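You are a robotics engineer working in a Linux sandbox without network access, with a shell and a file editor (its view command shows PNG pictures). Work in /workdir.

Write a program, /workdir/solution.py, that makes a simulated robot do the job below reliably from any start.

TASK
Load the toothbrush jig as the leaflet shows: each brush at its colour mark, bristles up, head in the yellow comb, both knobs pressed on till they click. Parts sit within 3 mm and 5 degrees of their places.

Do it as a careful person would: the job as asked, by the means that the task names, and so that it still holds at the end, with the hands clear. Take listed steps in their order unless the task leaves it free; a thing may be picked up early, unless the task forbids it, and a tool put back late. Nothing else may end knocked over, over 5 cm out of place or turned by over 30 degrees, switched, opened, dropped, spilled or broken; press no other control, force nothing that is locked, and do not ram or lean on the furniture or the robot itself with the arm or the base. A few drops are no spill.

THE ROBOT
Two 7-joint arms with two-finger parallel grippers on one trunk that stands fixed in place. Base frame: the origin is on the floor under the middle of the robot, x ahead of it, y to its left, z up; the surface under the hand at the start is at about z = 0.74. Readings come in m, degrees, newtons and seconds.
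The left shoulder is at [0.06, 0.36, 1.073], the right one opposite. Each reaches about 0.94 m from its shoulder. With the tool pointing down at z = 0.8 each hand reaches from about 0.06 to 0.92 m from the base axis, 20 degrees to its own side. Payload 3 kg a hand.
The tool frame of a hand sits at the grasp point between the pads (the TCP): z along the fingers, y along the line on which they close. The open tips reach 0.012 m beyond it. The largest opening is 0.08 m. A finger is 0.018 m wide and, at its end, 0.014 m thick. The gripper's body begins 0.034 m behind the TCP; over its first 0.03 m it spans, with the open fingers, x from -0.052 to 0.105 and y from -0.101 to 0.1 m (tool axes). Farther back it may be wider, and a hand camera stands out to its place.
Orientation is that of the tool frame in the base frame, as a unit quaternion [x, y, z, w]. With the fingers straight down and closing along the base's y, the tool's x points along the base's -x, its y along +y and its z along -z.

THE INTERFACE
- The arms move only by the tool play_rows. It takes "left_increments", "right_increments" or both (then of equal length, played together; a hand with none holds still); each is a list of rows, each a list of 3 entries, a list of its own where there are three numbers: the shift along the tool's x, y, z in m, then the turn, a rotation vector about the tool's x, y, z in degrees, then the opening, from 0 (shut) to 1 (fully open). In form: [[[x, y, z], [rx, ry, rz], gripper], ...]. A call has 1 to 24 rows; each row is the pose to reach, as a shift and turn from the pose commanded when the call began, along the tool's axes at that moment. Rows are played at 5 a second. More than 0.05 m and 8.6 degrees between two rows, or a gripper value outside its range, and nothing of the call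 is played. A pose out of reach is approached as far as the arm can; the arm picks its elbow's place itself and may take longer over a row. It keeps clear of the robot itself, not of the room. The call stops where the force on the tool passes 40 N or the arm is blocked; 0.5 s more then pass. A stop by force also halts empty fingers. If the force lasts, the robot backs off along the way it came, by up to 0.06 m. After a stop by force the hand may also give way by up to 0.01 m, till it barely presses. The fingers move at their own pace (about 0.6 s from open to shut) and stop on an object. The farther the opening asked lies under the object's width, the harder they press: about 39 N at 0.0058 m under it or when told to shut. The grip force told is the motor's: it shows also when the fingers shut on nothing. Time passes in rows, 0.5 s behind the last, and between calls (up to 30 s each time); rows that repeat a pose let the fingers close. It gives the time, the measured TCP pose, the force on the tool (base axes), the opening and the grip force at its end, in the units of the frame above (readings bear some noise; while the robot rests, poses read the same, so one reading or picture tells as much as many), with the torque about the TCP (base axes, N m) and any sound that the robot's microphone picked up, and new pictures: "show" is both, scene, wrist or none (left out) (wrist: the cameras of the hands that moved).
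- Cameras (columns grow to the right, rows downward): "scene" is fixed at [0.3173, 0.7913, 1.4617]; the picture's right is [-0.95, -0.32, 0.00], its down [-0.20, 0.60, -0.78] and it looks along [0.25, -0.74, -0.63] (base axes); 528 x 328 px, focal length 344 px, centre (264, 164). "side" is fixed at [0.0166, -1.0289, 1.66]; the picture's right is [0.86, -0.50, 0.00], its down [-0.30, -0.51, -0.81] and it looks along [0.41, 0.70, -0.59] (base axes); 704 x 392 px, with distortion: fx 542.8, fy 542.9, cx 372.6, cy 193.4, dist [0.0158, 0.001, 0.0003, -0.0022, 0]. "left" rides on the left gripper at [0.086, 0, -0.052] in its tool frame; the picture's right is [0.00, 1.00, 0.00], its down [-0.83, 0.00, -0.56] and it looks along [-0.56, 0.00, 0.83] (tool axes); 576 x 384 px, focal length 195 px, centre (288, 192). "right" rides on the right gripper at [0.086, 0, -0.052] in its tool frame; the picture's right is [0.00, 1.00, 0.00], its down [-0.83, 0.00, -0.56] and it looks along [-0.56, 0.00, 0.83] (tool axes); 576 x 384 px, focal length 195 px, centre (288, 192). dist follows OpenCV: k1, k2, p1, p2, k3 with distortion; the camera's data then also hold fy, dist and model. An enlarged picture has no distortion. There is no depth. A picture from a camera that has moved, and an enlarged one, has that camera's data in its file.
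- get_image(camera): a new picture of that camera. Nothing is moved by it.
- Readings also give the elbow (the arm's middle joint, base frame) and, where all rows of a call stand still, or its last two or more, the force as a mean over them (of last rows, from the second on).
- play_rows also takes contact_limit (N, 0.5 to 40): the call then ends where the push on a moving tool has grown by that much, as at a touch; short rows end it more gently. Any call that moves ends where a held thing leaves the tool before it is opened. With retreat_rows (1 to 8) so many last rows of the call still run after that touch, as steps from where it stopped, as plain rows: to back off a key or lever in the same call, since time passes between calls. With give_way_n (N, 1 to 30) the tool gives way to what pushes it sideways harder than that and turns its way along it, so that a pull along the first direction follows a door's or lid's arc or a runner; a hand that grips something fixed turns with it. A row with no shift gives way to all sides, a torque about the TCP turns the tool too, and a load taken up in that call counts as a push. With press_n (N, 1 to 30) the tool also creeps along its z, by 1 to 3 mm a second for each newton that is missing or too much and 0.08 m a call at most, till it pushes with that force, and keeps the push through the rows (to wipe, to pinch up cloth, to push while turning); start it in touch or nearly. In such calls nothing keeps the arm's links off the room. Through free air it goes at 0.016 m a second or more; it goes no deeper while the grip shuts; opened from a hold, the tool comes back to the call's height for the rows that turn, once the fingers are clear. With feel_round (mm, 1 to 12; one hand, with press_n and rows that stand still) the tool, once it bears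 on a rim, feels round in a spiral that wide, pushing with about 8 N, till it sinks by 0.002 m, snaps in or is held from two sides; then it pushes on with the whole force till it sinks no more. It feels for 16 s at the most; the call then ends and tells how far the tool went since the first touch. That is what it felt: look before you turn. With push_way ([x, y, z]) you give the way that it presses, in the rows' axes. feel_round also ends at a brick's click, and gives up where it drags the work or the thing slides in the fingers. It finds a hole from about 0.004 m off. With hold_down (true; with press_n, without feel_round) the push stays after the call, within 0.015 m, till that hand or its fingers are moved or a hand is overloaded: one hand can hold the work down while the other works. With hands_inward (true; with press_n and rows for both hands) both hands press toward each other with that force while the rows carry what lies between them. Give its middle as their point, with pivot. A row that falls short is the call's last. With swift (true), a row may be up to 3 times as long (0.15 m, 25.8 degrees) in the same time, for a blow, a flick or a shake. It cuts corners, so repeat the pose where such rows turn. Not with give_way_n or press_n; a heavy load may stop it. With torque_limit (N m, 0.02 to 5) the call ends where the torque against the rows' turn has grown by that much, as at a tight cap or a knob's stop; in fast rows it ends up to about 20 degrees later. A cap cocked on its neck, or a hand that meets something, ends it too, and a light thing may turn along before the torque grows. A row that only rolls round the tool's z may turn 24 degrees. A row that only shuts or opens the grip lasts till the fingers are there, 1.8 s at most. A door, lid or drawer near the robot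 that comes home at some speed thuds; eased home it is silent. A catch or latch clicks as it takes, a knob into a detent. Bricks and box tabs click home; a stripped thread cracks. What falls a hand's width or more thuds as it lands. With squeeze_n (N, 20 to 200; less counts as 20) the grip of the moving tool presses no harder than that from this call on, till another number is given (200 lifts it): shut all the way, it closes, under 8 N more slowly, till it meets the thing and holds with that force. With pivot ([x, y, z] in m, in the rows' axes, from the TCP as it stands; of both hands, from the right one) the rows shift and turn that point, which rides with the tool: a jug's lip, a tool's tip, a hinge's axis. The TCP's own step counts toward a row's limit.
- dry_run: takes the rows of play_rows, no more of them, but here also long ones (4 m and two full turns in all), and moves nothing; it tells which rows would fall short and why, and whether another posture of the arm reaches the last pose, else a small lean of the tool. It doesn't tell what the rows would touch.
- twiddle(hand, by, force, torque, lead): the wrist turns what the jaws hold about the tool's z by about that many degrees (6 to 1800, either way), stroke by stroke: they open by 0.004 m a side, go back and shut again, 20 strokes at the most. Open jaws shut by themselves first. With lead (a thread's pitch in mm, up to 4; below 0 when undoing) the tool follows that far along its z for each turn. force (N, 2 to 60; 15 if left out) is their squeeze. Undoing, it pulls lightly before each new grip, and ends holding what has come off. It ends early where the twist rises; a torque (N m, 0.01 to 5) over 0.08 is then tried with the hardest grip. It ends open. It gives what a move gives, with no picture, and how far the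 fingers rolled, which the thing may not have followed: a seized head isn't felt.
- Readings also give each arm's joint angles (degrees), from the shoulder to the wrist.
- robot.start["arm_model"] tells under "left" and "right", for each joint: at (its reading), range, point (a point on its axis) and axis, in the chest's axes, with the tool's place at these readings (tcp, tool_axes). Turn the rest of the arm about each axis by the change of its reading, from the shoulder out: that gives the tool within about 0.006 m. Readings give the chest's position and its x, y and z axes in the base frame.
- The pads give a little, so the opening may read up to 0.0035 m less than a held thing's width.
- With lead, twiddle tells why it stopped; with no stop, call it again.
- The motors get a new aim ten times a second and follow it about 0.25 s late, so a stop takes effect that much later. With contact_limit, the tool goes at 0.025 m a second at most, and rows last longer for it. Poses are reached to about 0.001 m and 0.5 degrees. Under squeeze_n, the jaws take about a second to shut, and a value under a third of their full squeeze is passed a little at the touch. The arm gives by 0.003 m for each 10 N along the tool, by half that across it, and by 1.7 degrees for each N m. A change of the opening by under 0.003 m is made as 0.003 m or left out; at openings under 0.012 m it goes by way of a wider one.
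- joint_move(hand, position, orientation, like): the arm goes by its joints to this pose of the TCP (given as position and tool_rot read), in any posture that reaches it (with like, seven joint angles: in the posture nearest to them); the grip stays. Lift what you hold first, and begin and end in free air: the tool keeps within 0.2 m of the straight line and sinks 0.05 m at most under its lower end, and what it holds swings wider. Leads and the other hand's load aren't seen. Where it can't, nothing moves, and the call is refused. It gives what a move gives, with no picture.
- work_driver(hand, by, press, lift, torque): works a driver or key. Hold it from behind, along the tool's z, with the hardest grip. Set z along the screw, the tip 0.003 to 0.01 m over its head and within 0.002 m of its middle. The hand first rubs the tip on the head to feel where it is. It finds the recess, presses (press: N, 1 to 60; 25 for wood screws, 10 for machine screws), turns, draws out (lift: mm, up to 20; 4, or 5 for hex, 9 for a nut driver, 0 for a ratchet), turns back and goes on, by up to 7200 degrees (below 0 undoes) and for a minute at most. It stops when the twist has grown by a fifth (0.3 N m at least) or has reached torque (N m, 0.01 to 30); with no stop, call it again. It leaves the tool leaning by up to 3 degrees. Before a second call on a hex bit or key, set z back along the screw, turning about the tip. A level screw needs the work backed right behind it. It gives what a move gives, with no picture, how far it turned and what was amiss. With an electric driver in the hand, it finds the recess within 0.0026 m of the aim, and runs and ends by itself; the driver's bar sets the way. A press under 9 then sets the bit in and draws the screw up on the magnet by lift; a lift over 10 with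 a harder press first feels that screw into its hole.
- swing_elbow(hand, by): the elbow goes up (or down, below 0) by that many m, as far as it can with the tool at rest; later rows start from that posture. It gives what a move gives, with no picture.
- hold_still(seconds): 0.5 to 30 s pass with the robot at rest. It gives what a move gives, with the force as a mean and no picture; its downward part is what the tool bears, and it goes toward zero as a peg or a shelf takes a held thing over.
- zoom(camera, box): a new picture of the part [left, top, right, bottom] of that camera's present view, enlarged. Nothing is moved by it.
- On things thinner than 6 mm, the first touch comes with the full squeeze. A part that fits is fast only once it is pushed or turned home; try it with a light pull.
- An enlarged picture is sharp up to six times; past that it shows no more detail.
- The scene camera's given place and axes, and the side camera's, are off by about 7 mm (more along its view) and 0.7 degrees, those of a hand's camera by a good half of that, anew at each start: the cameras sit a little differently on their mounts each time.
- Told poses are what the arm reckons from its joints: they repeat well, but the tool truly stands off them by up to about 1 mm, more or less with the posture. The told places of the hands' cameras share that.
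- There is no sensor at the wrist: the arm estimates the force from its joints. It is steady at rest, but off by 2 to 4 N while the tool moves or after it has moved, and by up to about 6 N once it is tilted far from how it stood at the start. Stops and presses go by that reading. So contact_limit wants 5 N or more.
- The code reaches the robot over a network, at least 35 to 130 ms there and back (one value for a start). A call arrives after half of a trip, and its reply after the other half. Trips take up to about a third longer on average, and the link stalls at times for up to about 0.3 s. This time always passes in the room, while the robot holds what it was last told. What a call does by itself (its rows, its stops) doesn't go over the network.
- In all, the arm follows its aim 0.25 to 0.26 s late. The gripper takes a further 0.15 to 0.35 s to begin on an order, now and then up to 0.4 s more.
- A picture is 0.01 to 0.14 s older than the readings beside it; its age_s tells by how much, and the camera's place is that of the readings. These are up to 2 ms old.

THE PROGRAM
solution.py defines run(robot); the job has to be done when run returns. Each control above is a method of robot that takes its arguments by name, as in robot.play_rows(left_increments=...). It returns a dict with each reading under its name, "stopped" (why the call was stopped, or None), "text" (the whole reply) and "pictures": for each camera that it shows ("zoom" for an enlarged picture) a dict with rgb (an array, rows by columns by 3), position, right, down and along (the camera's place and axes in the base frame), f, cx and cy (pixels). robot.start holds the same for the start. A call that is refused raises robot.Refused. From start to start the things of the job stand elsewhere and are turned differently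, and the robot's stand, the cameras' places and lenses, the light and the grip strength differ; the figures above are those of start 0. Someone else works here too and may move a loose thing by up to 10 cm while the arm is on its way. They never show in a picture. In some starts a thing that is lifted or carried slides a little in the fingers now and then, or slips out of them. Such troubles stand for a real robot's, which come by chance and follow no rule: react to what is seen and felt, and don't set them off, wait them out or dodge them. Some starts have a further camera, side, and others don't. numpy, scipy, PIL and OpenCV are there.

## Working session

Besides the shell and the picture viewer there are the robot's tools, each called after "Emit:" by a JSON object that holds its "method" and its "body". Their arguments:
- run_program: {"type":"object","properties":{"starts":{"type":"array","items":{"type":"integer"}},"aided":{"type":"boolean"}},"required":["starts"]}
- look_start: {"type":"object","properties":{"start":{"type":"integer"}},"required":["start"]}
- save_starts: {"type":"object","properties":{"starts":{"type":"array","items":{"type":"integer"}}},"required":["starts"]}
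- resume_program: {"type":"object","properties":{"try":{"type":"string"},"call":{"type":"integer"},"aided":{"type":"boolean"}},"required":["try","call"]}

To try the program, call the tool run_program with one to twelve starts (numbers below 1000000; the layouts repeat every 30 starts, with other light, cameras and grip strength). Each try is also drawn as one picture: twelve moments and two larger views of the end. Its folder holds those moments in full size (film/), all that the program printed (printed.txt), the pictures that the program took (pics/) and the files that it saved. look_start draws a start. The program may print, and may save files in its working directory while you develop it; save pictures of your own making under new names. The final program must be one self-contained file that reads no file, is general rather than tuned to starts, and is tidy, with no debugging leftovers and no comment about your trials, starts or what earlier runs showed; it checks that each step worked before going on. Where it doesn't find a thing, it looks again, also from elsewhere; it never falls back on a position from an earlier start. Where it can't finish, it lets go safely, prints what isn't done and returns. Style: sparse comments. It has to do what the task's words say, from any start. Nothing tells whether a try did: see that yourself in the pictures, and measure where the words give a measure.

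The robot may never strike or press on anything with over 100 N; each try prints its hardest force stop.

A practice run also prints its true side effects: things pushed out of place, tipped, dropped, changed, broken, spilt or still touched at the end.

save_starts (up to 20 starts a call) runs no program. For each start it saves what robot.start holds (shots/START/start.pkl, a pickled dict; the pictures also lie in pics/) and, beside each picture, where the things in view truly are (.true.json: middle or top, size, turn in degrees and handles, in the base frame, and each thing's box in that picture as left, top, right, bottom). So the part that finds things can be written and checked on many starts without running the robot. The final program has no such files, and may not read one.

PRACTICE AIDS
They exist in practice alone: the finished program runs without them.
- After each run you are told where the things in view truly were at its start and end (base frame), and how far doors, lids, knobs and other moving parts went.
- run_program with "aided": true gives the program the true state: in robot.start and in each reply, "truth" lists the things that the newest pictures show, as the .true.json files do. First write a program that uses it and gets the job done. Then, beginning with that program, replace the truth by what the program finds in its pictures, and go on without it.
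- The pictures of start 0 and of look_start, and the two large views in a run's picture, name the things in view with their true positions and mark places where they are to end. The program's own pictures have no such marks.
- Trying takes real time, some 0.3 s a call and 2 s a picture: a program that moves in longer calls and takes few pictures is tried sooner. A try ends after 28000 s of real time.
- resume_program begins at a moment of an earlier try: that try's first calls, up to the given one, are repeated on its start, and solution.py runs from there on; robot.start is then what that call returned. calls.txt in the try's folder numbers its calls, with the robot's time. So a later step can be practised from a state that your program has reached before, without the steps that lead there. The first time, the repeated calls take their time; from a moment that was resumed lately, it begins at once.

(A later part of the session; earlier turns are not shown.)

```bash
cd /workdir/dev; cat p3_vision.py
```

```text
# ---------------------------------------------------------------- vision

HUES = {"red": (0, 14), "orange": (27, 12), "brass": (38, 14), "yellow": (51, 11),
        "green": (135, 35), "blue": (226, 28), "pink": (328, 20)}


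class View:
    """A picture of a hand camera."""

    def __init__(self, picture, hand):
        self.hand, self.tool, self.gap = hand, hand.tool.copy(), hand.gap
        self.rgb = picture["rgb"]
        self.f, self.centre = picture["f"], np.array([picture["cx"], picture["cy"]]) - 0.5
        self.size = np.array(self.rgb.shape[1::-1])
        self.told = self.tool @ hand.camera
        self.shades, self.own = {}, [(self.tool, finger_pieces(self.gap) + PALM)]

    @property
    def frame(self):
        return self.told @ self.hand.mount

    def project(self, points, frame=None):
        """Pixels and depths."""
        frame = self.frame if frame is None else frame
        p = (points - frame[:3, 3]) @ frame[:3, :3]
        return self.centre + self.f * p[..., :2] / np.maximum(p[..., 2:], 1e-4), p[..., 2]

    def shows(self, points, obstacles=None, border=2):
        pixels, depth = self.project(points)
        seen = (depth > 0.02) & ((pixels > border) & (pixels < self.size - 1 - border)).all(-1)
        eye = self.frame[:3, 3]
        seen[seen] = ~Boxes(self.own).hide(eye, points[seen], self.hand.doubt)
        if obstacles is not None:
            seen[seen] = ~obstacles.hide(eye, points[seen], 0.5 * MM)
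        return seen

    def shade(self, name):
        """How strongly each pixel shows a colour, or how light or dark it is."""
        if name not in self.shades:
            rgb = cv2.GaussianBlur(self.rgb.astype(np.float32), (0, 0), 0.6) * self.hand.gains
            if name.startswith("not "):
                value = -self.shade(name[4:])
            elif name == "light":
                value = 1.5 * np.sqrt(rgb.min(2) / 255)
            elif name == "white":
                ridge = cv2.morphologyEx(self.shade("light"), cv2.MORPH_TOPHAT, np.ones((int(self.f / 8),) * 2))
                tint = np.max([self.shade(colour) for colour in HUES], 0)
                value = np.maximum(2 * ridge * (tint < 0.15), 1.5 * self.shade("blue"))
            elif name.startswith("lit "):
                value = self.shade(name[4:]) * rgb.max(2) / 100
            else:
                hue, width = HUES[name]
                off = np.abs(wrap(cv2.cvtColor(rgb, cv2.COLOR_RGB2HSV)[..., 0], hue) - hue)
                value = np.ptp(rgb, axis=2) / (rgb.max(2) + 15) * np.clip(2 - off / width * 1.25, 0, 1)
            self.shades[name] = value.astype(np.float32)
        return self.shades[name]

    def single_out(self, colour, known):
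        """Makes the shade "stray": the colour, wherever none of the known things accounts for it."""
        stray = level(self.shade(colour), 0.1, 0.28)
        for pixels, depth in (self.project(apply(T, piece)) for T, pieces in known for piece in pieces):
            if depth.min() > 0.01:
                hull = cv2.convexHull(np.round(pixels).astype(np.int32))
                cv2.polylines(cv2.fillConvexPoly(stray, hull, 0), [hull], True, 0, 3)
        self.shades["stray"] = stray

    def sample(self, name, pixels):
        pixels = pixels.astype(np.float32)
        return cv2.remap(self.shade(name), pixels[..., 0], pixels[..., 1], cv2.INTER_LINEAR,
                         borderMode=cv2.BORDER_REPLICATE)

    def silhouette(self, T, pieces):
        """Points on the outline of the pieces, in their frame, and its outward normals in the picture."""
        covered = np.zeros(self.rgb.shape[:2], np.uint8)
        points, normals = [np.zeros((0, 3))], [np.zeros((0, 2))]
        camera = inv(T) @ self.frame
        for piece in pieces:
            pixels, depth = self.project(piece, camera)
            if depth.min() < 0.012 or (pixels.max(0) < 0).any() or (pixels.min(0) > self.size).any():
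                continue
            hull = cv2.convexHull(pixels.astype(np.float32), returnPoints=False)[:, 0]
            cv2.fillConvexPoly(covered, np.round(pixels[hull] * 8).astype(np.int32), 1, shift=3)
            for a, b in zip(hull, np.roll(hull, -1)):
                step = pixels[b] - pixels[a]
                length = norm(step)
                if length > 1:
                    n = int(np.clip(length / 5, 1, 12))
                    points.append(piece[a] + np.outer((np.arange(n) + 0.5) / n, piece[b] - piece[a]))
                    normals.append(np.tile([step[1] / length, -step[0] / length], (n, 1)))
        points, normals = np.vstack(points), np.vstack(normals)
        outside = self.project(points, camera)[0] + 2 * normals
        u, v = np.clip(np.round(outside), 0, self.size - 1).astype(int).T
        free = covered[v, u] == 0
        return points[free], normals[free]

    def edges(self, T, outline, reach, obstacles=None):
        """Pairs the outline with the edges within reach of it."""
        found = []
        for shade, pieces in outline:
            points, normals = self.silhouette(T, pieces)
            seen = self.shows(apply(T, points), obstacles, 4)
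            points, normals = points[seen], normals[seen]
            if not len(points):
                continue
            pixels, depth = self.project(apply(T, points))
            span = np.maximum(reach * self.f / depth, 2.5)
            steps = np.linspace(-1, 1, 25)
            line = pixels[:, None] + normals[:, None] * (span[:, None] * steps)[..., None]
            width = normals[:, None] * np.maximum(span / 10, 1.2)[:, None, None]
            aside = normals[:, None, ::-1] * [1, -1]
            drop = sum(self.sample(shade, line - width + k * aside) - self.sample(shade, line + width + k * aside)
                       for k in (-1, 0, 1)) / 3
            best = np.clip((drop * (1 - 0.4 * steps ** 2)).argmax(1), 1, 23)
            before, peak, after = (drop[np.arange(len(best)), best + k] for k in (-1, 0, 1))
            fine = np.clip((before - after) / (2 * np.minimum(before - 2 * peak + after, -1e-6)), -1, 1)
            place = (pixels * normals).sum(1) + span * (steps[best] + fine / 12)
            found.append((points, normals, place, depth / self.f, np.clip((peak - 0.03) / 0.09, 0, 1)))
        return Edges(self, found)


class Edges:
    def __init__(self, view, found):
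        self.view = view
        empty = (np.zeros((0, 3)), np.zeros((0, 2)), np.zeros(0), np.zeros(0), np.zeros(0))
        self.points, self.normals, self.place, self.pixel, self.strength = (
            np.concatenate(column) for column in zip(empty, *found))

    def misses(self, T, frame=None):
        """How far the outline at T lies from its edges."""
        pixels = self.view.project(apply(T, self.points), frame)[0]
        return ((pixels * self.normals).sum(1) - self.place) * self.pixel

    def residuals(self, T, reach, frame=None):
        noise = np.hypot(0.25 * reach, 0.4 * self.pixel)
        miss = self.misses(T, frame) / noise
        return np.sign(miss) * np.sqrt(np.log1p(miss ** 2) * self.strength)

    def agreeing(self, T):
        return (np.abs(self.misses(T)) < 0.7 * MM + 0.6 * self.pixel) & (self.strength > 0.3)


ROUND, FLAT, SHIFTS, UPRIGHT, FREE = (0, 1), (0, 1, 5), (0, 1, 2, 5), (0, 1, 2, 4, 5), (0, 1, 2, 3, 4, 5)


def fit(outline, T, views, freedom=FLAT, obstacles=None, reaches=(5, 2.5, 1.2)):
    """Moves an outline onto its edges; gives the pose and the share of the outline that agrees."""
    def moved(x):
        v = np.zeros(6)
        v[list(freedom)] = x * MM
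        v[3:] *= 10
        return T @ twist(v)

    for reach in np.array(reaches) * MM:
        found = [view.edges(T, outline, reach, obstacles) for view in views]
        if sum(e.strength.sum() for e in found) < 10:
            return T, 0.0
        T = moved(least_squares(lambda x: np.concatenate([e.residuals(moved(x), reach) for e in found] + [x * 0.4]),
                                np.zeros(len(freedom)), diff_step=1e-3, xtol=1e-3, ftol=1e-4, max_nfev=15).x)
    return T, np.concatenate([e.agreeing(T) for e in found]).mean()


def fit_level(outline, T, views, obstacles=None, reaches=(5, 2.5, 1.2), freedom=FLAT):
    """Keeps the height and the tilt, unless another height and tilt agree clearly better."""
    plain = fit(outline, T, views, freedom, obstacles, reaches)
    tilted = fit(outline, T, views, sorted({*freedom, 2, 4}), obstacles, reaches)
    return tilted if tilted[1] > plain[1] + 0.07 else plain


class TopView:
    """The views laid flat onto a level patch, to search for parts."""
    CELL = 2 * MM

    def __init__(self, views, middle, half, obstacles=None):
        self.views, self.obstacles, self.layers = views, obstacles, {}
        self.x, self.y = (np.arange(m - h, m + h, self.CELL) for m, h in zip(middle, half))

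    def layer(self, z):
        """For each view, the pixels of the cells at this height and its rank in showing them."""
        if z not in self.layers:
            points = np.stack(np.meshgrid(self.x, self.y, [z], indexing="ij"), -1)[:, :, 0]
            merit = []
            for view in self.views:
                seen = view.shows(points.reshape(-1, 3), self.obstacles).reshape(points.shape[:2])
                ray = view.frame[:3, 3] - points
                merit.append(seen * view.f * ray[..., 2] ** 2 / norm(ray, axis=-1) ** 3)
            self.layers[z] = [(view.project(points)[0], np.where(own > 0, sum(m > own for m in merit), np.inf))
                              for view, own in zip(self.views, merit)]
        return self.layers[z]

    def shade(self, name, z, best=1):
        """The mean over the best views; not a number where none shows the cell."""
        layer = self.layer(z)
        count = sum(rank < best for _, rank in layer)
        total = sum(view.sample(name, pixels) * (rank < best) for view, (pixels, rank) in zip(self.views, layer))
        return np.where(count > 0, total / np.maximum(count, 1), np.nan).astype(np.float32)

    def search(self, terms, yaws, z, count, apart):
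        """The best places for a pattern. A term is a map and the (weight, areas) that are summed over it."""
        best, best_yaw = None, np.zeros((len(self.x), len(self.y)))
        for yaw in yaws:
            score = sum(cv2.filter2D(flat, -1, self.kernel(areas, yaw), borderType=cv2.BORDER_REPLICATE)
                        for flat, areas in terms)
            best = score if best is None else np.maximum(best, score)
            best_yaw[score >= best] = yaw
        places = []
        for _ in range(count):
            i, j = np.unravel_index(best.argmax(), best.shape)
            places.append((best[i, j], pose(self.x[i], self.y[j], z, best_yaw[i, j])))
            offset = np.stack(np.meshgrid(self.x - self.x[i], self.y - self.y[j], indexing="ij"), -1)
            local = np.abs(offset @ places[-1][1][:2, :2])
            best[(local < apart).all(-1)] = -1
        return places

    def kernel(self, areas, yaw):
        r = int(max(norm(piece[:, :2], axis=1).max() for _, pieces in areas for piece in pieces) / self.CELL) + 1
        kernel = np.zeros((2 * r + 1, 2 * r + 1), np.float32)
        for weight, pieces in areas:
            cover = np.zeros((6 * r + 3, 6 * r + 3), np.uint8)
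            for piece in pieces:
                corners = apply(pose(yaw=yaw), piece)[:, 1::-1] * 3 / self.CELL + 3 * r + 1
                cv2.fillConvexPoly(cover, cv2.convexHull(np.round(corners * 8).astype(np.int32)), 255, shift=3)
            cover = cv2.resize(cover, kernel.shape, interpolation=cv2.INTER_AREA)
            kernel += cover / cover.sum() * weight
        return kernel


def level(flat, low, high, unseen=0.0):
    return np.nan_to_num(np.clip((flat - low) / (high - low), 0, 1), nan=unseen).astype(np.float32)


def spot_jig(views, z):
    """The light plate on its dark mat, with colour marks along its front."""
    top = TopView(views, (0.65, 0), (0.33, 0.55))
    light = top.shade("light", z)
    mat = np.nanpercentile(light, 20)
    colour = np.max([top.shade(c, z) for c in ("green", "pink", "orange")], 0)
    rim = [block((-117, -108), (-176, 176), (0,))] + [block((-117, 100), (166 * s, 176 * s), (0,)) for s in (1, -1)]
    around = [block((-135, -124), (-185, 185), (0,))] + [block((-130, 100), (184 * s, 194 * s), (0,)) for s in (1, -1)]
    score, T = top.search([(level(light, mat * 1.1, mat * 1.35, 0.5), [(1.0, rim), (-1.0, around)]),
                           (level(colour, 0.1, 0.3), [(1.0, [mark(y, 2) for y in SLOTS])])],
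                          np.arange(-30, 31, 2), z, 1, (0.1, 0.1))[0]
    return T if score > 0.7 else None


def read_marks(views, jig):
    """The colour of each mark, from left to right."""
    walls, colours = Boxes([(jig, WALLS)]), []
    for y in SLOTS:
        points = apply(jig, np.vstack([mark(y, 3), mark(y, 5)]))
        votes = {colour: [] for colour in ("green", "pink", "orange")}
        for view, colour in itertools.product(views, votes):
            pixels = view.project(points[view.shows(points, walls)])[0]
            if len(pixels):
                votes[colour] += list(view.sample(colour, pixels[None])[0])
        strength = {colour: np.median(values) if values else 0 for colour, values in votes.items()}
        colour = max(strength, key=strength.get)
        colours.append(colour if strength[colour] > 0.15 else "white")
    return colours


def jig_outline(marks):
    return [("not light", SOCKETS)] + [(colour, [mark(y) for c, y in zip(marks, SLOTS) if c == colour])
                                  for colour in sorted(set(marks) - {"white"})]


def calibrate(hand, views, jig, outline):
    """Finds how the camera truly sits on the hand, and the jig's pose, from views of the jig."""
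    def moved(x):
        return hand.mount @ twist(x[:6] * MM * [1, 1, 1, 5, 5, 5]), jig @ twist(np.r_[x[6:9], 0, 0, x[9] * 5] * MM)

    def residuals(x):
        mount, T = moved(x)
        return np.concatenate([e.residuals(T, reach, e.view.told @ mount) for e in found] + [x * 0.1])

    found = []
    for view in views:
        rough, agreement = fit(outline + [("light", PLATE_RIM)], jig, [view], FLAT, None, (14, 8, 4))
        rough, agreement = fit(outline, rough, [view], FREE, Boxes([(rough, WALLS + POSTS)]), (3, 1.5))
        if agreement > 0.6:
            found.append(view.edges(rough, outline, 1.5 * MM, Boxes([(rough, WALLS + POSTS)])))
    if len(found) < len(views) / 2:
        return jig, 0.0
    for reach in np.array((40, 10, 3, 1.5, 1.0)) * MM:
        hand.mount, jig = moved(least_squares(residuals, np.zeros(10), diff_step=1e-3, max_nfev=20).x)
        if reach < 5 * MM:
            found = [view.edges(jig, outline, reach, Boxes([(jig, WALLS + POSTS)])) for view in views]
    return jig, np.concatenate([e.agreeing(jig) for e in found]).mean()


def flat_block(x, y):
    return block(x, y, (0,))


def pattern(top, kind, table):
    """The terms that score about 1 where a part of this kind lies."""
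    if kind.sort == "brush":
        body = [flat_block((-85, -22), (-4, 4)), flat_block((30, 62), (-2, 2))]
        around = [flat_block((-90, 90), (11 * s, 15 * s)) for s in (1, -1)]
        beyond = [flat_block((99 * s, 110 * s), (-5, 5)) for s in (1, -1)]
        neck = [flat_block((38, 58), (6 * s, 9 * s)) for s in (1, -1)]
        pads = [flat_block((-14, -3), (-2, 2)), flat_block((9, 23), (-3, 3))]
        head = [flat_block((68, 88), (-4, 4))]
        if kind.colour != "white":
            flat = level(top.shade(kind.colour, table + 7 * MM), 0.12, 0.35)
            return [(flat, [(0.8, body), (0.25, head), (-0.8, around), (-0.2, beyond), (-0.2, neck), (-0.4, pads)])]
        light = np.nan_to_num(top.shade("light", table + 7 * MM))
        ridge = level(cv2.morphologyEx(light, cv2.MORPH_TOPHAT, np.ones((13, 13))), 0.03, 0.12)
        blue = level(top.shade("blue", table + 9 * MM), 0.08, 0.25)
        tinted = level(np.max([top.shade(c, table + 7 * MM) for c in HUES], 0), 0.15, 0.3)
        return [(ridge, [(0.5, body), (-0.4, around), (-0.1, beyond)]), (tinted, [(-0.7, body)]),
                (blue, [(0.4, pads), (0.1, head), (0.1, [flat_block((-94, -89), (-3, 3))]), (-0.4, around)])]
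    if kind is KNOB:
        ring = [disc(22 * np.cos(a), 22 * np.sin(a), 0, 4) for a in np.arange(12) * np.pi / 6]
        flat = level(top.shade("brass", table + 9 * MM, 3), 0.08, 0.25)
        return [(flat, [(1.0, [disc(0, 0, 0, 7.5)]), (-2.0, ring)])]
    low, high = (top.shade(kind.colour, table + z * MM) for z in ((2, 8) if kind is BAR else (3, 15)))
    flat = level(np.fmin(low, high), 0.12, 0.3, 0.5)
    end, side = kind.half / MM, kind.width / MM / 2
    return [(flat, [(1.0, [flat_block((-end, end), (2 - side, side - 2))]),
                    (-0.5, [flat_block((-end, end), ((side + 6) * s, (side + 12) * s)) for s in (1, -1)])])]


def settle(kind, T, views, obstacles):
    """The pose of a part that lies near T, and how well its outline agrees."""
    starts = [T]
    if kind.sort == "comb":
        starts += [T @ pose(x * MM) for x in (-10, 10, -20, 20)]
    fits = [fit(kind.outline, S, views, ROUND if kind is KNOB else FLAT, obstacles, (8, 4, 2, 1.2)) for S in starts]
    return max(fits, key=lambda result: result[1])


def detect(top, kind, count, table, others):
    """The poses of up to so many parts of a kind, apart from the others."""
    yaws = [0] if kind is KNOB else np.arange(0, 360, 4) if kind.sort == "brush" else np.arange(0, 180, 1.5)
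    apart = (kind.half * 1.2 + 5 * MM, kind.width)
    found, core = [], Boxes([(pose(), [block((-1, 1), (-1, 1), (4, 6))])])
    for score, T in top.search(pattern(top, kind, table), yaws, table, count + (6 if kind is KNOB else 1), apart):
        taken = Boxes(others + [(S, kind.solid) for S in found])
        if score > 0.6 and len(found) < count and taken.clearance(core, T) > (8 if kind is KNOB else 2) * MM:
            shown = [view for view in top.views if view.shows(apply(T, kind.corners)).any()]
            shown.sort(key=lambda view: norm(view.frame[:3, 3] - T[:3, 3]))
            T, agreement = settle(kind, T, shown[:2], top.obstacles)
            note(kind.name, round(score, 2), round(agreement, 2), show(T))
            if score + agreement > 1.15 and taken.clearance(core, T) > 0:
                found.append(T)
    return found


def strip(kind):
    """Weighted areas round the middle line of a part, whichever way it lies."""
    if kind is KNOB:
        return [(1.0, [disc(0, 0, 0, 6)]), (-1.0, [disc(22 * np.cos(a), 22 * np.sin(a), 0, 4) for a in np.arange(12) * np.pi / 6])]
    end, side = kind.half / MM - 3, max(kind.back, kind.width) / MM / 2 + 7
    lengths = spans(-end, end, 12)
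    return [(1.0, [flat_block(x, (-1.5, 1.5)) for x in lengths]),
            (-0.8, [flat_block(x, (side * s, (side + 5) * s)) for x in lengths for s in (1, -1)]),
            (-0.2, [flat_block(((end + 7) * s, (end + 15) * s), (-2, 2)) for s in (1, -1)])]


def rummage(kind, views, middle, half, table):
    """The likely places of a stray part."""
    top, places = TopView(views, middle, half), []
    for z in table + np.array((8, 35)) * MM:
        stray = np.nan_to_num(top.shade("stray", z))
        terms = [(stray, strip(kind))]
        if kind.colour == "white":
            ends = [flat_block((62 * s, 96 * s), (-10, 10)) for s in (1, -1)]
            terms.append((stray * level(top.shade("blue", z), 0.15, 0.3), [(3.0, ends)]))
        places += top.search(terms, [0] if kind is KNOB else np.arange(0, 180, 2), z, 3, (kind.half + 0.02, 0.03))
    places.sort(key=lambda place: place[1][2, 3] * 2 - place[0])
    note("rummage", [(round(float(score), 2), show(T)[:4]) for score, T in places])
    return [T for score, T in places if score > 0.3]


def trace(kind, T, views):
    """The middle line of a stray part near T, at whatever height and slope."""
    areas = [(weight, np.vstack(pieces)) for weight, pieces in strip(kind)]
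    points = np.vstack([corners for _, corners in areas])
    weights = np.concatenate([np.full(len(corners), weight / len(corners)) for weight, corners in areas])
    rng, mean = np.random.default_rng(0), np.zeros(6)
    spread = np.r_[20, 15, 20, np.array((0, 150, 100)) * (kind is not KNOB)] * MM
    for _ in range(7):
        trials = mean + spread * rng.normal(size=(2000, 6))
        placed = apply(T, points @ Rotation.from_rotvec(trials[:, 3:]).as_matrix().transpose(0, 2, 1) + trials[:, None, :3])
        best = trials[np.argsort(-sum(view.sample("stray", view.project(placed)[0]) @ weights for view in views))[:40]]
        mean, spread = best.mean(0), 1.3 * best.std(0)
    return T @ twist(mean)


def tufted(stance, T, views):
    """How much of the bristles' colour shows where a brush at T would have them."""
    points = apply(T @ stance.stance, disc(80, 0, 13, 9, 2))
    colour = "blue" if stance.colour == "white" else stance.colour
    return np.mean([level(view.sample(colour, view.project(points)[0][None]), 0.1, 0.25) for view in views])


def recognise(kind, line, views, table, obstacles):
    """The way in which a part lies along a line, its pose, and how sure that is."""
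    results, reaches = [], (8, 4, 2, 1.2)
    ways = [(KNOB, 0)] + [(LYING_KNOB, yaw) for yaw in (0, 45, 90, 135)]
    for stance, yaw in ways if kind is KNOB else itertools.product(kind.stances, (0, 180)):
        outline = stance.outline[:1] if kind.sort == "comb" else stance.outline
        T = line @ pose(yaw=yaw) @ pose(z=-stance.back / 2)
        results.append((stance, *fit(outline, pose(*T[:2, 3], table, angles(T)[0]), views, FLAT, obstacles, reaches)))
        T, agreement = fit(outline, T, views, SHIFTS if kind is KNOB else FREE, obstacles, reaches)
        if apply(T, stance.corners)[:, 2].min() > table - 4 * MM:
            results.append((stance, T, agreement - 0.07))
    if kind.sort == "brush":
        results = [(stance, T, agreement + 0.25 * (tufted(stance, T, views) - 0.4)) for stance, T, agreement in results]
    results.sort(key=lambda result: -result[2])
    note("recognise", [(kind.stances.index(k), round(float(a), 2), np.round(show(T)[2:]).tolist()) for k, T, a in results[:5]])
    stance, T, agreement = results[0]
    leaning = stance.turned(pose(roll=angles(T)[2]))
    T = T @ stance.stance @ inv(leaning.stance)
    return leaning if abs(angles(results[0][1])[2]) > 10 else stance, T, agreement


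def hollow(T, view):
    """Whether the end of a knob that lies in the xy plane of T shows the bore."""
    bore, rim = (np.median(view.sample("lit brass", view.project(apply(T, disc(0, 0, 0, r)))[0][None])) for r in (1.5, 6))
    note("hollow", bore, rim)
    return bore < 0.6 * rim


def spot_leaflet(views, jig):
    """The middle of the foot of the leaflet, which stands behind the jig."""
    table = jig[2, 3] - PLATE
    top = TopView(views, apply(jig, (0.27, 0, 0))[:2], (0.12, 0.5))
    light = top.shade("light", table, 3)
    usual = np.nanpercentile(light, 40, axis=1, keepdims=True)
    areas = [(1.0, [flat_block((2, 30), (-208, 208))]), (-1.0, [flat_block((-12, -2), (-208, 208))]),
             (-0.5, [flat_block((2, 15), (216 * s, 250 * s)) for s in (1, -1)])]
    score, T = top.search([(level(light - usual, 0.06, 0.16), areas)], angles(jig)[0] + np.arange(-10, 11), table, 1,
                          (0.1, 0.1))[0]
    T, agreement = fit([("light", LEAFLET_FACE)], T, views, FLAT, Boxes([(jig, WALLS + POSTS)]), (15, 8, 4, 2))
    note("leaflet", score, agreement, show(T))
    return T if score > 0.3 else None
```

```bash
cd /workdir/dev; cat p4_hand.py p5_plan.py
```

```text
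# ---------------------------------------------------------------- hands

DOWN = np.diag([-1.0, 1.0, -1.0, 1.0])
OPEN = 0.08
WRIST, WRIST_ASIDE, FOLDED, STRETCHED = 0.207, 0.088, 0.235, 0.712


def tool_pose(x, y, z, yaw=0.0, pitch=0.0, roll=0.0):
    """At yaw 0 the fingers point down and close along y, with the camera on the robot's side."""
    return pose(x, y, z, yaw, pitch, roll) @ DOWN


def camera_pose(picture):
    u, _, vt = np.linalg.svd(np.column_stack([picture[k] for k in ("right", "down", "along")]))
    T = pose(*picture["position"])
    T[:3, :3] = u @ vt
    return T


class Hand:
    def __init__(self, robot, name):
        self.robot, self.name, self.side = robot, name, 1 if name == "left" else -1
        chest, axes = np.array(robot.start["chest position"]), np.array(robot.start["chest axes"])
        self.shoulder = chest + robot.start["arm_model"][name]["point"][0] @ axes
        self.mount, self.doubt = np.eye(4), 7 * MM
        self.jig, self.part, self.hold, self.clicks = None, None, None, 0
        rgb = robot.start["pictures"][name]["rgb"][:250].reshape(-1, 3) + 1.0
        self.gains = np.median(rgb.mean(1, keepdims=True) / rgb, 0).astype(np.float32)
        self.read(robot.start)
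        self.opening = self.gap
        first = robot.start["pictures"][name]
        self.camera = inv(self.tool) @ camera_pose(first)
        self.f, self.centre, self.size = first["f"], np.array([first["cx"], first["cy"]]), np.array(first["rgb"].shape[1::-1])

    def read(self, reply):
        self.tool = pose(*reply[self.name + "_position"])
        self.tool[:3, :3] = Rotation.from_quat(reply[self.name + "_tool_rot"]).as_matrix()
        self.gap, self.force = reply[self.name + "_finger_gap"], np.array(reply[self.name + "_force"])
        self.reply = reply
        self.clicks += "snap" in reply["text"].partition("heard")[2] or "click" in reply["text"].partition("heard")[2]

    def split(self, T):
        """A pose as position, yaw and lean; the yaw is the one that the wrist can turn to."""
        axis = np.cross([0, 0, -1], T[:3, 2])
        lean = axis / max(norm(axis), 1e-9) * np.arccos(np.clip(-T[2, 2], -1, 1))
        yaw = angles(twist(np.r_[0, 0, 0, -lean]) @ T @ DOWN)[0]
        return np.r_[T[:3, 3], wrap(yaw, self.bearing(T) - 45 * self.side), np.degrees(lean)]

    @staticmethod
    def join(v):
        return twist(np.r_[v[:3], np.radians(v[4:])]) @ tool_pose(0, 0, 0, v[3])

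    def bearing(self, T):
        x, y, _ = apply(T, (0, 0, -WRIST)) - self.shoulder
        return np.degrees(np.arctan2(y, x))

    def span(self, T):
        """The distance from the shoulder to the wrist."""
        v = apply(T, (0, 0, -WRIST)) - self.shoulder
        along = v @ T[:3, 2]
        return np.hypot(along, norm(v - along * T[:3, 2]) - WRIST_ASIDE)

    def spare_reach(self, T):
        span = self.span(T)
        return min(STRETCHED - span, span - FOLDED)

    def spare_turn(self, T):
        return 164 - abs(self.split(T)[3] - self.bearing(T) + 45 * self.side)

    def reaches(self, T):
        return self.spare_reach(T) > 0 and self.spare_turn(T) > 14

    def is_at(self, T, slack=1.0):
        off = inv(T) @ self.tool
        turn = np.degrees(Rotation.from_matrix(off[:3, :3]).magnitude())
        return norm(off[:3, 3]) < 1.5 * MM * slack and turn < 1.3 * slack

    def within_reach(self, T):
        """The pose, shifted along the arm as far as needed."""
        T = T.copy()
        while self.spare_reach(T) < 0.008:
            T[:2, 3] += (self.shoulder - T[:3, 3])[:2] * np.copysign(0.01, self.span(T) - 0.5)
        return T

    def play(self, steps, gap=None, **options):
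        """Plays poses given relative to the present one."""
        self.opening = self.opening if gap is None else gap
        rows = [[step[:3, 3].tolist(), Rotation.from_matrix(step[:3, :3]).as_rotvec(degrees=True).tolist(),
                 float(np.clip(self.opening / OPEN, 0, 1))] for step in steps]
        self.read(self.robot.play_rows(**{self.name + "_increments": rows}, **options))
        return self.reply["stopped"]

    def path(self, targets, stride):
        points, poses = [self.split(T) for T in (self.tool, *targets)], []
            turn = abs(b[3] - a[3]) + norm(b[4:] - a[4:])
            n = int(max(norm(b[:3] - a[:3]) / stride, turn / 7.5)) + 1
            poses += [self.join(a + (b - a) * k / n) for k in range(1, n + 1)]
        return poses

    def glide(self, targets, stride, **options):
        poses = self.path(targets, stride)
        for chunk in np.array_split(np.array(poses + poses[-1:]), len(poses) // 22 + 1):
            if self.play([inv(self.tool) @ T for T in chunk], **options):
                return False
        return True

    def move(self, *targets, gap=None, stride=0.04):
        """Goes through the poses in free air; tells whether it arrived."""
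        self.opening = self.opening if gap is None else gap
        return self.glide(targets, stride) and (
            self.is_at(targets[-1]) or self.glide(targets[-1:], stride) and self.is_at(targets[-1], 3))

    def touch(self, target, force=5):
        """Goes slowly to the pose; tells whether it met something."""
        return not self.glide([target], 0.04, contact_limit=force)

    def press(self, force, shifts=((0, 0, 0),) * 6, **options):
        """Pushes down with a force while it goes through shifts in the base frame."""
        axes = self.tool[:3, :3].T
        self.play([pose(*axes @ shift) for shift in shifts], press_n=force, push_way=(-axes[:, 2]).tolist(), **options)

    def grip(self, gap):
        self.play([pose()], gap)

    def check_grip(self):
        if self.part and self.gap < 4 * MM:
            part, self.part = self.part, None
            part.T = self.tool @ inv(self.hold)
            raise Trouble(f"the {part.kind.name} slipped out of the fingers")

    def height(self, T):
        """How far the held part is above a pose."""
        self.check_grip()
        note("off", show(inv(T) @ self.tool @ inv(self.hold)))
        return (inv(T) @ self.tool @ inv(self.hold))[2, 3]

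    def unwind(self):
        """Brings an elbow that has drifted sideways back over the arm."""
        q, bearing = self.reply[self.name + "_joint angles"], self.bearing(self.tool)
        high = self.tool[2, 3] > self.shoulder[2] - 0.17
        if 30 < abs(q[2]) < (180 if high else 65) and self.tool[2, 2] < -0.9:
            like = [-self.side * bearing, q[1] * np.cos(np.radians(q[2])), 0, q[3], 0, 45,
                    self.side * (self.split(self.tool)[3] - bearing)]
            note("unwind", self.name, q)
            with contextlib.suppress(self.robot.Refused):
                self.read(self.robot.joint_move(hand=self.name, position=self.tool[:3, 3].tolist(), like=like,
                                                orientation=Rotation.from_matrix(self.tool[:3, :3]).as_quat().tolist()))

    def look(self, points=None):
        """A picture, enlarged round the points if there are any."""
        if points is not None:
            frame = self.tool @ self.camera @ self.mount
            p = apply(inv(frame), points)
            pixels = np.clip(self.centre + self.f * p[:, :2] / np.maximum(p[:, 2:], 0.01), 0, self.size)
            half = self.size / 2 * np.clip(((np.ptp(pixels, axis=0) + 12) / self.size).max(), 1 / 6, 1)
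            middle = np.clip((pixels.min(0) + pixels.max(0)) / 2, half, self.size - half)
            if half[0] < 0.42 * self.size[0]:
                box = np.round(np.r_[middle - half, middle + half]).astype(int).tolist()
                return self.view(self.robot.zoom(camera=self.name, box=box)["pictures"]["zoom"])
        return self.view(self.robot.get_image(camera=self.name)["pictures"][self.name])

    def view(self, picture):
        # A picture's axes are told more finely than the tool's.
        self.tool = self.tool.copy()
        self.tool[:3, :3] = camera_pose(picture)[:3, :3] @ self.camera[:3, :3].T
        return View(picture, self)


# ---------------------------------------------------------------- planning

@functools.lru_cache(None)
def fingers(gap):
    return Boxes([(pose(), finger_pieces(gap))])


class Part:
    def __init__(self, kind, T):
        self.kind, self.T, self.seat, self.grip = kind, T, None, None


class Grasp:
    """The tool's pose on a part. A roll gains reach; the part squares up to the pads as they shut."""

    def __init__(self, kind, along, yaw, pitch, roll, lift, slack):
        turn = pose(roll=roll) @ pose(pitch=pitch) @ tool_pose(0, 0, 0, yaw)
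        self.gap = round(kind.width + 2 * slack * MM + 0.25 * abs(roll) * MM, 4)
        low = apply(turn, finger_pieces(self.gap)[0]).min(0)[2], apply(turn, finger_pieces(self.gap)[3]).min(0)[2]
        x, y, _ = apply(turn, (0, 0, 7 * MM))
        self.approach = pose(along * MM - x, -y, lift * MM - min(low)) @ turn
        self.bite = kind.flank - max(apply(self.approach, block((-9, 9), (s * self.gap / MM / 2,), (12,)))[:, 2].min()
                                     for s in (1, -1))
        self.hold = pose(along * MM - x, 0, self.approach[2, 3]) @ pose(roll=-roll) @ turn
        self.along, self.pitch, self.roll = along, pitch, roll
        self.off = abs(along + 8 if kind.sort == "brush" else along)
        self.cost = (self.off / 40 + abs(pitch) / 20 + abs(roll) / 6 + (lift - 1.5) / 10 + (6 - slack) / 6)


@functools.lru_cache(None)
def grasps(kind):
    pitches, rolls = (0, 8, -8, 16, -16, 24, -24, 32, -32), (0, 5, -5, 9, -9)
    if kind is KNOB:
        choices = ((0,), range(0, 360, 15), (0, 12, -12, 24, -24), (0,), (2.5, 11.5))
    elif kind.sort == "knob":
        choices = ((0,), range(0, 360, 180 if kind is LYING_KNOB else 30), range(-42, 43, 6), (0,), (1.5,))
    elif kind is BAR:
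        choices = ((0, 12, -12, 25, -25), (0, 180), pitches, rolls[:3], (1.2,))
    elif kind.sort == "comb":
        places = [29 * tooth for tooth in range(-5, 6)] + [132, -132] * (kind is kind.upright)
        choices = (places, (0, 180), pitches[:5], rolls + (14, -14, 20, -20), (2.5, 11.5))
    else:
        choices = ((-75, -60, -45, -30, -22, -15, -8, 0, 8, 16, 26, 40, 52), (0, 180), pitches, rolls, (1.2,))
    found = [Grasp(kind, *choice) for choice in itertools.product(*choices, (6, 3))]
    return sorted((grasp for grasp in found if grasp.bite > 2.5 * MM), key=lambda grasp: grasp.cost)


class Room:
    """What stands in the way of a hand."""

    def __init__(self, table, placed):
        self.table, self.boxes = table, Boxes(placed)
        self.top = Boxes([(pose(0.7, 0, table), [block((-600, 600), (-1200, 1200), (-50, 0))])])

    def spare(self, tool, gap, load=None):
        """How much clearance is left beyond what is needed; a load is boxes and their pose in the hand."""
        spare = min(self.boxes.clearance(HAND_BODY, tool) - 3 * MM, self.top.clearance(HAND_BODY, tool) - 6 * MM,
                    self.boxes.clearance(fingers(gap), tool) - 1 * MM)
        return spare if load is None else min(spare, self.boxes.clearance(load[0], tool @ load[1]))

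    def approach(self, hand, tool, gap):
        """The clearance on the way down to a pose; below zero where the hand cannot get there."""
        if not hand.reaches(tool):
            return -1.0
        spare = self.spare(tool, gap)
        return spare if spare < 0 else min(spare, *(self.spare(raised(tool, h * MM), gap) for h in (12, 30, 55)))


def tightness(spare):
    return max(0.0, 1 - spare / (4 * MM))


def effort(hand, *tools):
    """Prefers short turns of the wrist and an arm that is not stretched."""
    yaws = [hand.split(T)[3] for T in (hand.tool, *tools)]
    return (np.abs(np.diff(yaws)).sum() / 900
            + sum(max(0.0, 0.3 - 6 * hand.spare_reach(T)) + max(0.0, 0.4 - hand.spare_turn(T) / 100) for T in tools))


def options(hands, room, kind, T, limit=np.inf):
    """Yields the hands and grasps that can take a part at T, with their costs, plain grasps first."""
    for grasp, hand in itertools.product(grasps(kind), hands):
        if grasp.cost > limit:
            return
        spare = room.approach(hand, T @ grasp.approach, grasp.gap)
        if spare >= 0:
            yield grasp.cost + tightness(spare), hand, grasp


def fit_for_seat(kind, grasp):
    """Whether a part held like this can be put into the jig."""
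    off, pitch = (25, 16) if kind is BAR else (29, 8) if kind.sort == "comb" else (40, 32)
    return grasp.off <= off and abs(grasp.pitch) <= pitch and abs(grasp.roll) <= 5


def plan_direct(hands, room, seat_room, part, seat):
    """The cheapest (cost, hand, grasp, target) that takes the part to its seat in one go, or None."""
    kind, best = part.kind, None
    for cost, hand, grasp in options(hands, room, kind, part.T, 4):
        if best and grasp.cost > best[0]:
            break
        for target in [seat @ pose(yaw=turn) for turn in kind.turns] * fit_for_seat(kind, grasp):
            spare = seat_room.approach(hand, target @ grasp.hold, kind.width + 3 * MM)
            total = cost + tightness(spare) / 2 + effort(hand, part.T @ grasp.approach, target @ grasp.hold)
            if spare >= 0 and (best is None or total < best[0]):
                best = total, hand, grasp, target
    return best


def plan_stop(hands, room, seat_room, part, seat, hand, hold):
    """A free place on the table for a held part, from where it can be taken to its seat, or None."""
    kind = part.kind
    gives = [(other, grasp) for grasp, other, turn in itertools.product(grasps(kind)[:24], hands, kind.turns)
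             if fit_for_seat(kind, grasp) and not grasp.roll
             and seat_room.approach(other, seat @ pose(yaw=turn) @ grasp.hold, kind.width + 3 * MM) >= 0]
    stops = [pose(x, seat[1, 3] + y, room.table, yaw) for x in np.arange(0.38, 0.8, 0.04)
             for y in np.arange(-0.44, 0.45, 0.04) for yaw in range(0, 360, 30)]
    stops.sort(key=lambda T: norm((T - part.T)[:3, 3]) + 1.2 * norm((T - seat)[:3, 3]) + norm((T - part.T)[:3, 0]) / 20)
    for stop in stops:
        if (hand.spare_reach(stop @ hold) > 0.02 and room.boxes.clearance(part.kind.boxes, stop, 0.04) > 0.03
                and room.approach(hand, stop @ hold, kind.width + 12 * MM) > 3 * MM
                and any(h.spare_reach(stop @ g.hold) > 0.02 and room.approach(h, stop @ g.hold, g.gap) > 3 * MM
                        for h, g in gives[:8])):
            return stop
    return None


def plan_relay(hands, room, seat_room, part, seat):
    """The (hand, grasp, stop) that takes the part to a better place on the table, or None."""
    takes = sorted(itertools.islice(options(hands, room, part.kind, part.T), 30), key=lambda option: option[0])
    for _, hand, grasp in takes[:10]:
        stop = plan_stop(hands, room, seat_room, part, seat, hand, grasp.hold)
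        if stop is not None:
            return hand, grasp, stop
    return None


def plan_handover(hands, room, part, righted):
    """The (giver, grasp, its pose in the air, taker, grasp) that roll a long part by a quarter turn, or None."""
    quarter = part.kind.stance @ inv(righted.stance)
    seconds = [grasp for grasp in grasps(righted) if not grasp.roll and grasp.gap > righted.width + 10 * MM]
    best = None
    for cost, giver, first in itertools.islice(options(hands, room, part.kind, part.T), 200):
        taker = hands[giver is hands[0]]
        for yaw in (0, 180):
            give = pose(0.6, 0, room.table + 0.16, yaw, 0, -angles(quarter)[2] / 2) @ first.hold
            if give[1, 2] * giver.side > 0 or not giver.reaches(give):
                continue
            for second in seconds:
                if best and cost + second.cost > best[0]:
                    break
                between = inv(first.hold) @ quarter @ second.hold
                if taker.reaches(give @ between) and all(
                        WHOLE_HAND.clearance(WHOLE_HAND, pose(z=a) @ between @ pose(z=-b), 0.04) > 0.025
                        for a, b in ((0, 0), (0, 0.04), (0.04, 0))):
                    best = cost + second.cost, giver, first, give, taker, second
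    return best and best[1:]


def plan_tilt(hands, room, seat_room, part, seat, sign=1):
    """The (hand, grasp, new hold, stop) that tip a knob towards upright, far enough to settle so, or None."""
    middle, axis = pose(z=KNOB.top / 2), part.kind.stance[:3, 2]
    takes = list(options(hands, room, part.kind, part.T))
    for size, (_, hand, grasp), way in itertools.product((72, 66, 60), takes, (1, -1)):
        turn = twist(np.r_[0, 0, 0, grasp.hold[:3, 1] * np.radians(size * way)])
        hold = middle @ turn @ inv(middle) @ grasp.hold
        if sign * (turn[2, :3] @ axis - axis[2]) > 0.4 and room.top.clearance(HAND_BODY, pose(0.6, 0, room.table) @ hold) > 7 * MM:
            stop = plan_stop(hands, room, seat_room, Part(KNOB, part.T), seat, hand, hold)
            if stop is not None:
                return hand, grasp, hold, stop
    return None


def fingertips(hand, room, part):
    """Yields the poses in which the shut fingertips can be laid on a part, with their costs."""
    kind, tips = part.kind, np.vstack(finger_pieces(0.0))
    for along in {"brush": (-75, -50, -25, 0, 20), "knob": (0,)}.get(kind.sort, (0, 45, -45, 90, -90, 130, -130)):
        point = apply(part.T, (along * MM, 0, kind.back))
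        bearing = np.degrees(np.arctan2(*(point - hand.shoulder)[1::-1]))
        leans = [(bearing, pitch) for pitch in (0, 12, 24, 32, 38)] + [(angles(part.T)[0] + yaw, 0) for yaw in (0, 90)]
        for (yaw, pitch), flip in itertools.product(leans, (180, 0)):
            turn = pose(yaw=yaw, pitch=-pitch) @ tool_pose(0, 0, 0, flip)
            low = apply(turn, tips)
            tool = pose(*point - low[low[:, 2] < low[:, 2].min() + 1e-4].mean(0)) @ turn
            if hand.spare_reach(tool) > 3 * MM and room.approach(hand, tool, 0.0) >= 0:
                yield (abs(along) + pitch) / 4000, tool


def plan_drag(hands, room, part):
    """The (hand, tool pose, shift) that draws a part nearer by the fingertips laid on it, or None."""
    kind, shifts, choices = part.kind, [], []
    least = min(0.024, room.boxes.clearance(kind.boxes, part.T, 0.03) - MM)
    for way in (pose(yaw=angles(part.T)[0] + heading)[:3, 0] for heading in range(0, 360, 15)):
        tips_over = kind.back > kind.width and abs(way @ part.T[:3, 0]) < 0.9
        for length in np.arange(0.015, 0.11 * (not tips_over), 0.015):
            free = room.boxes.clearance(kind.boxes, pose(*way * length) @ part.T, 0.03)
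            if free < least:
                break
            shifts.append((way * length, free))
    for hand in hands:
        for (cost, tool), (shift, free) in itertools.product(fingertips(hand, room, part), shifts):
            choices.append((cost + norm((part.T[:3, 3] + shift - hand.shoulder)[:2]) - free / 2, hand, tool, shift))
    for _, hand, tool, shift in sorted(choices, key=lambda choice: choice[0]):
        if all(room.approach(hand, pose(*shift * share) @ tool, 0.0) >= 0 for share in (1, 0.75, 0.5, 0.25)):
            return hand, tool, shift
    return None
```

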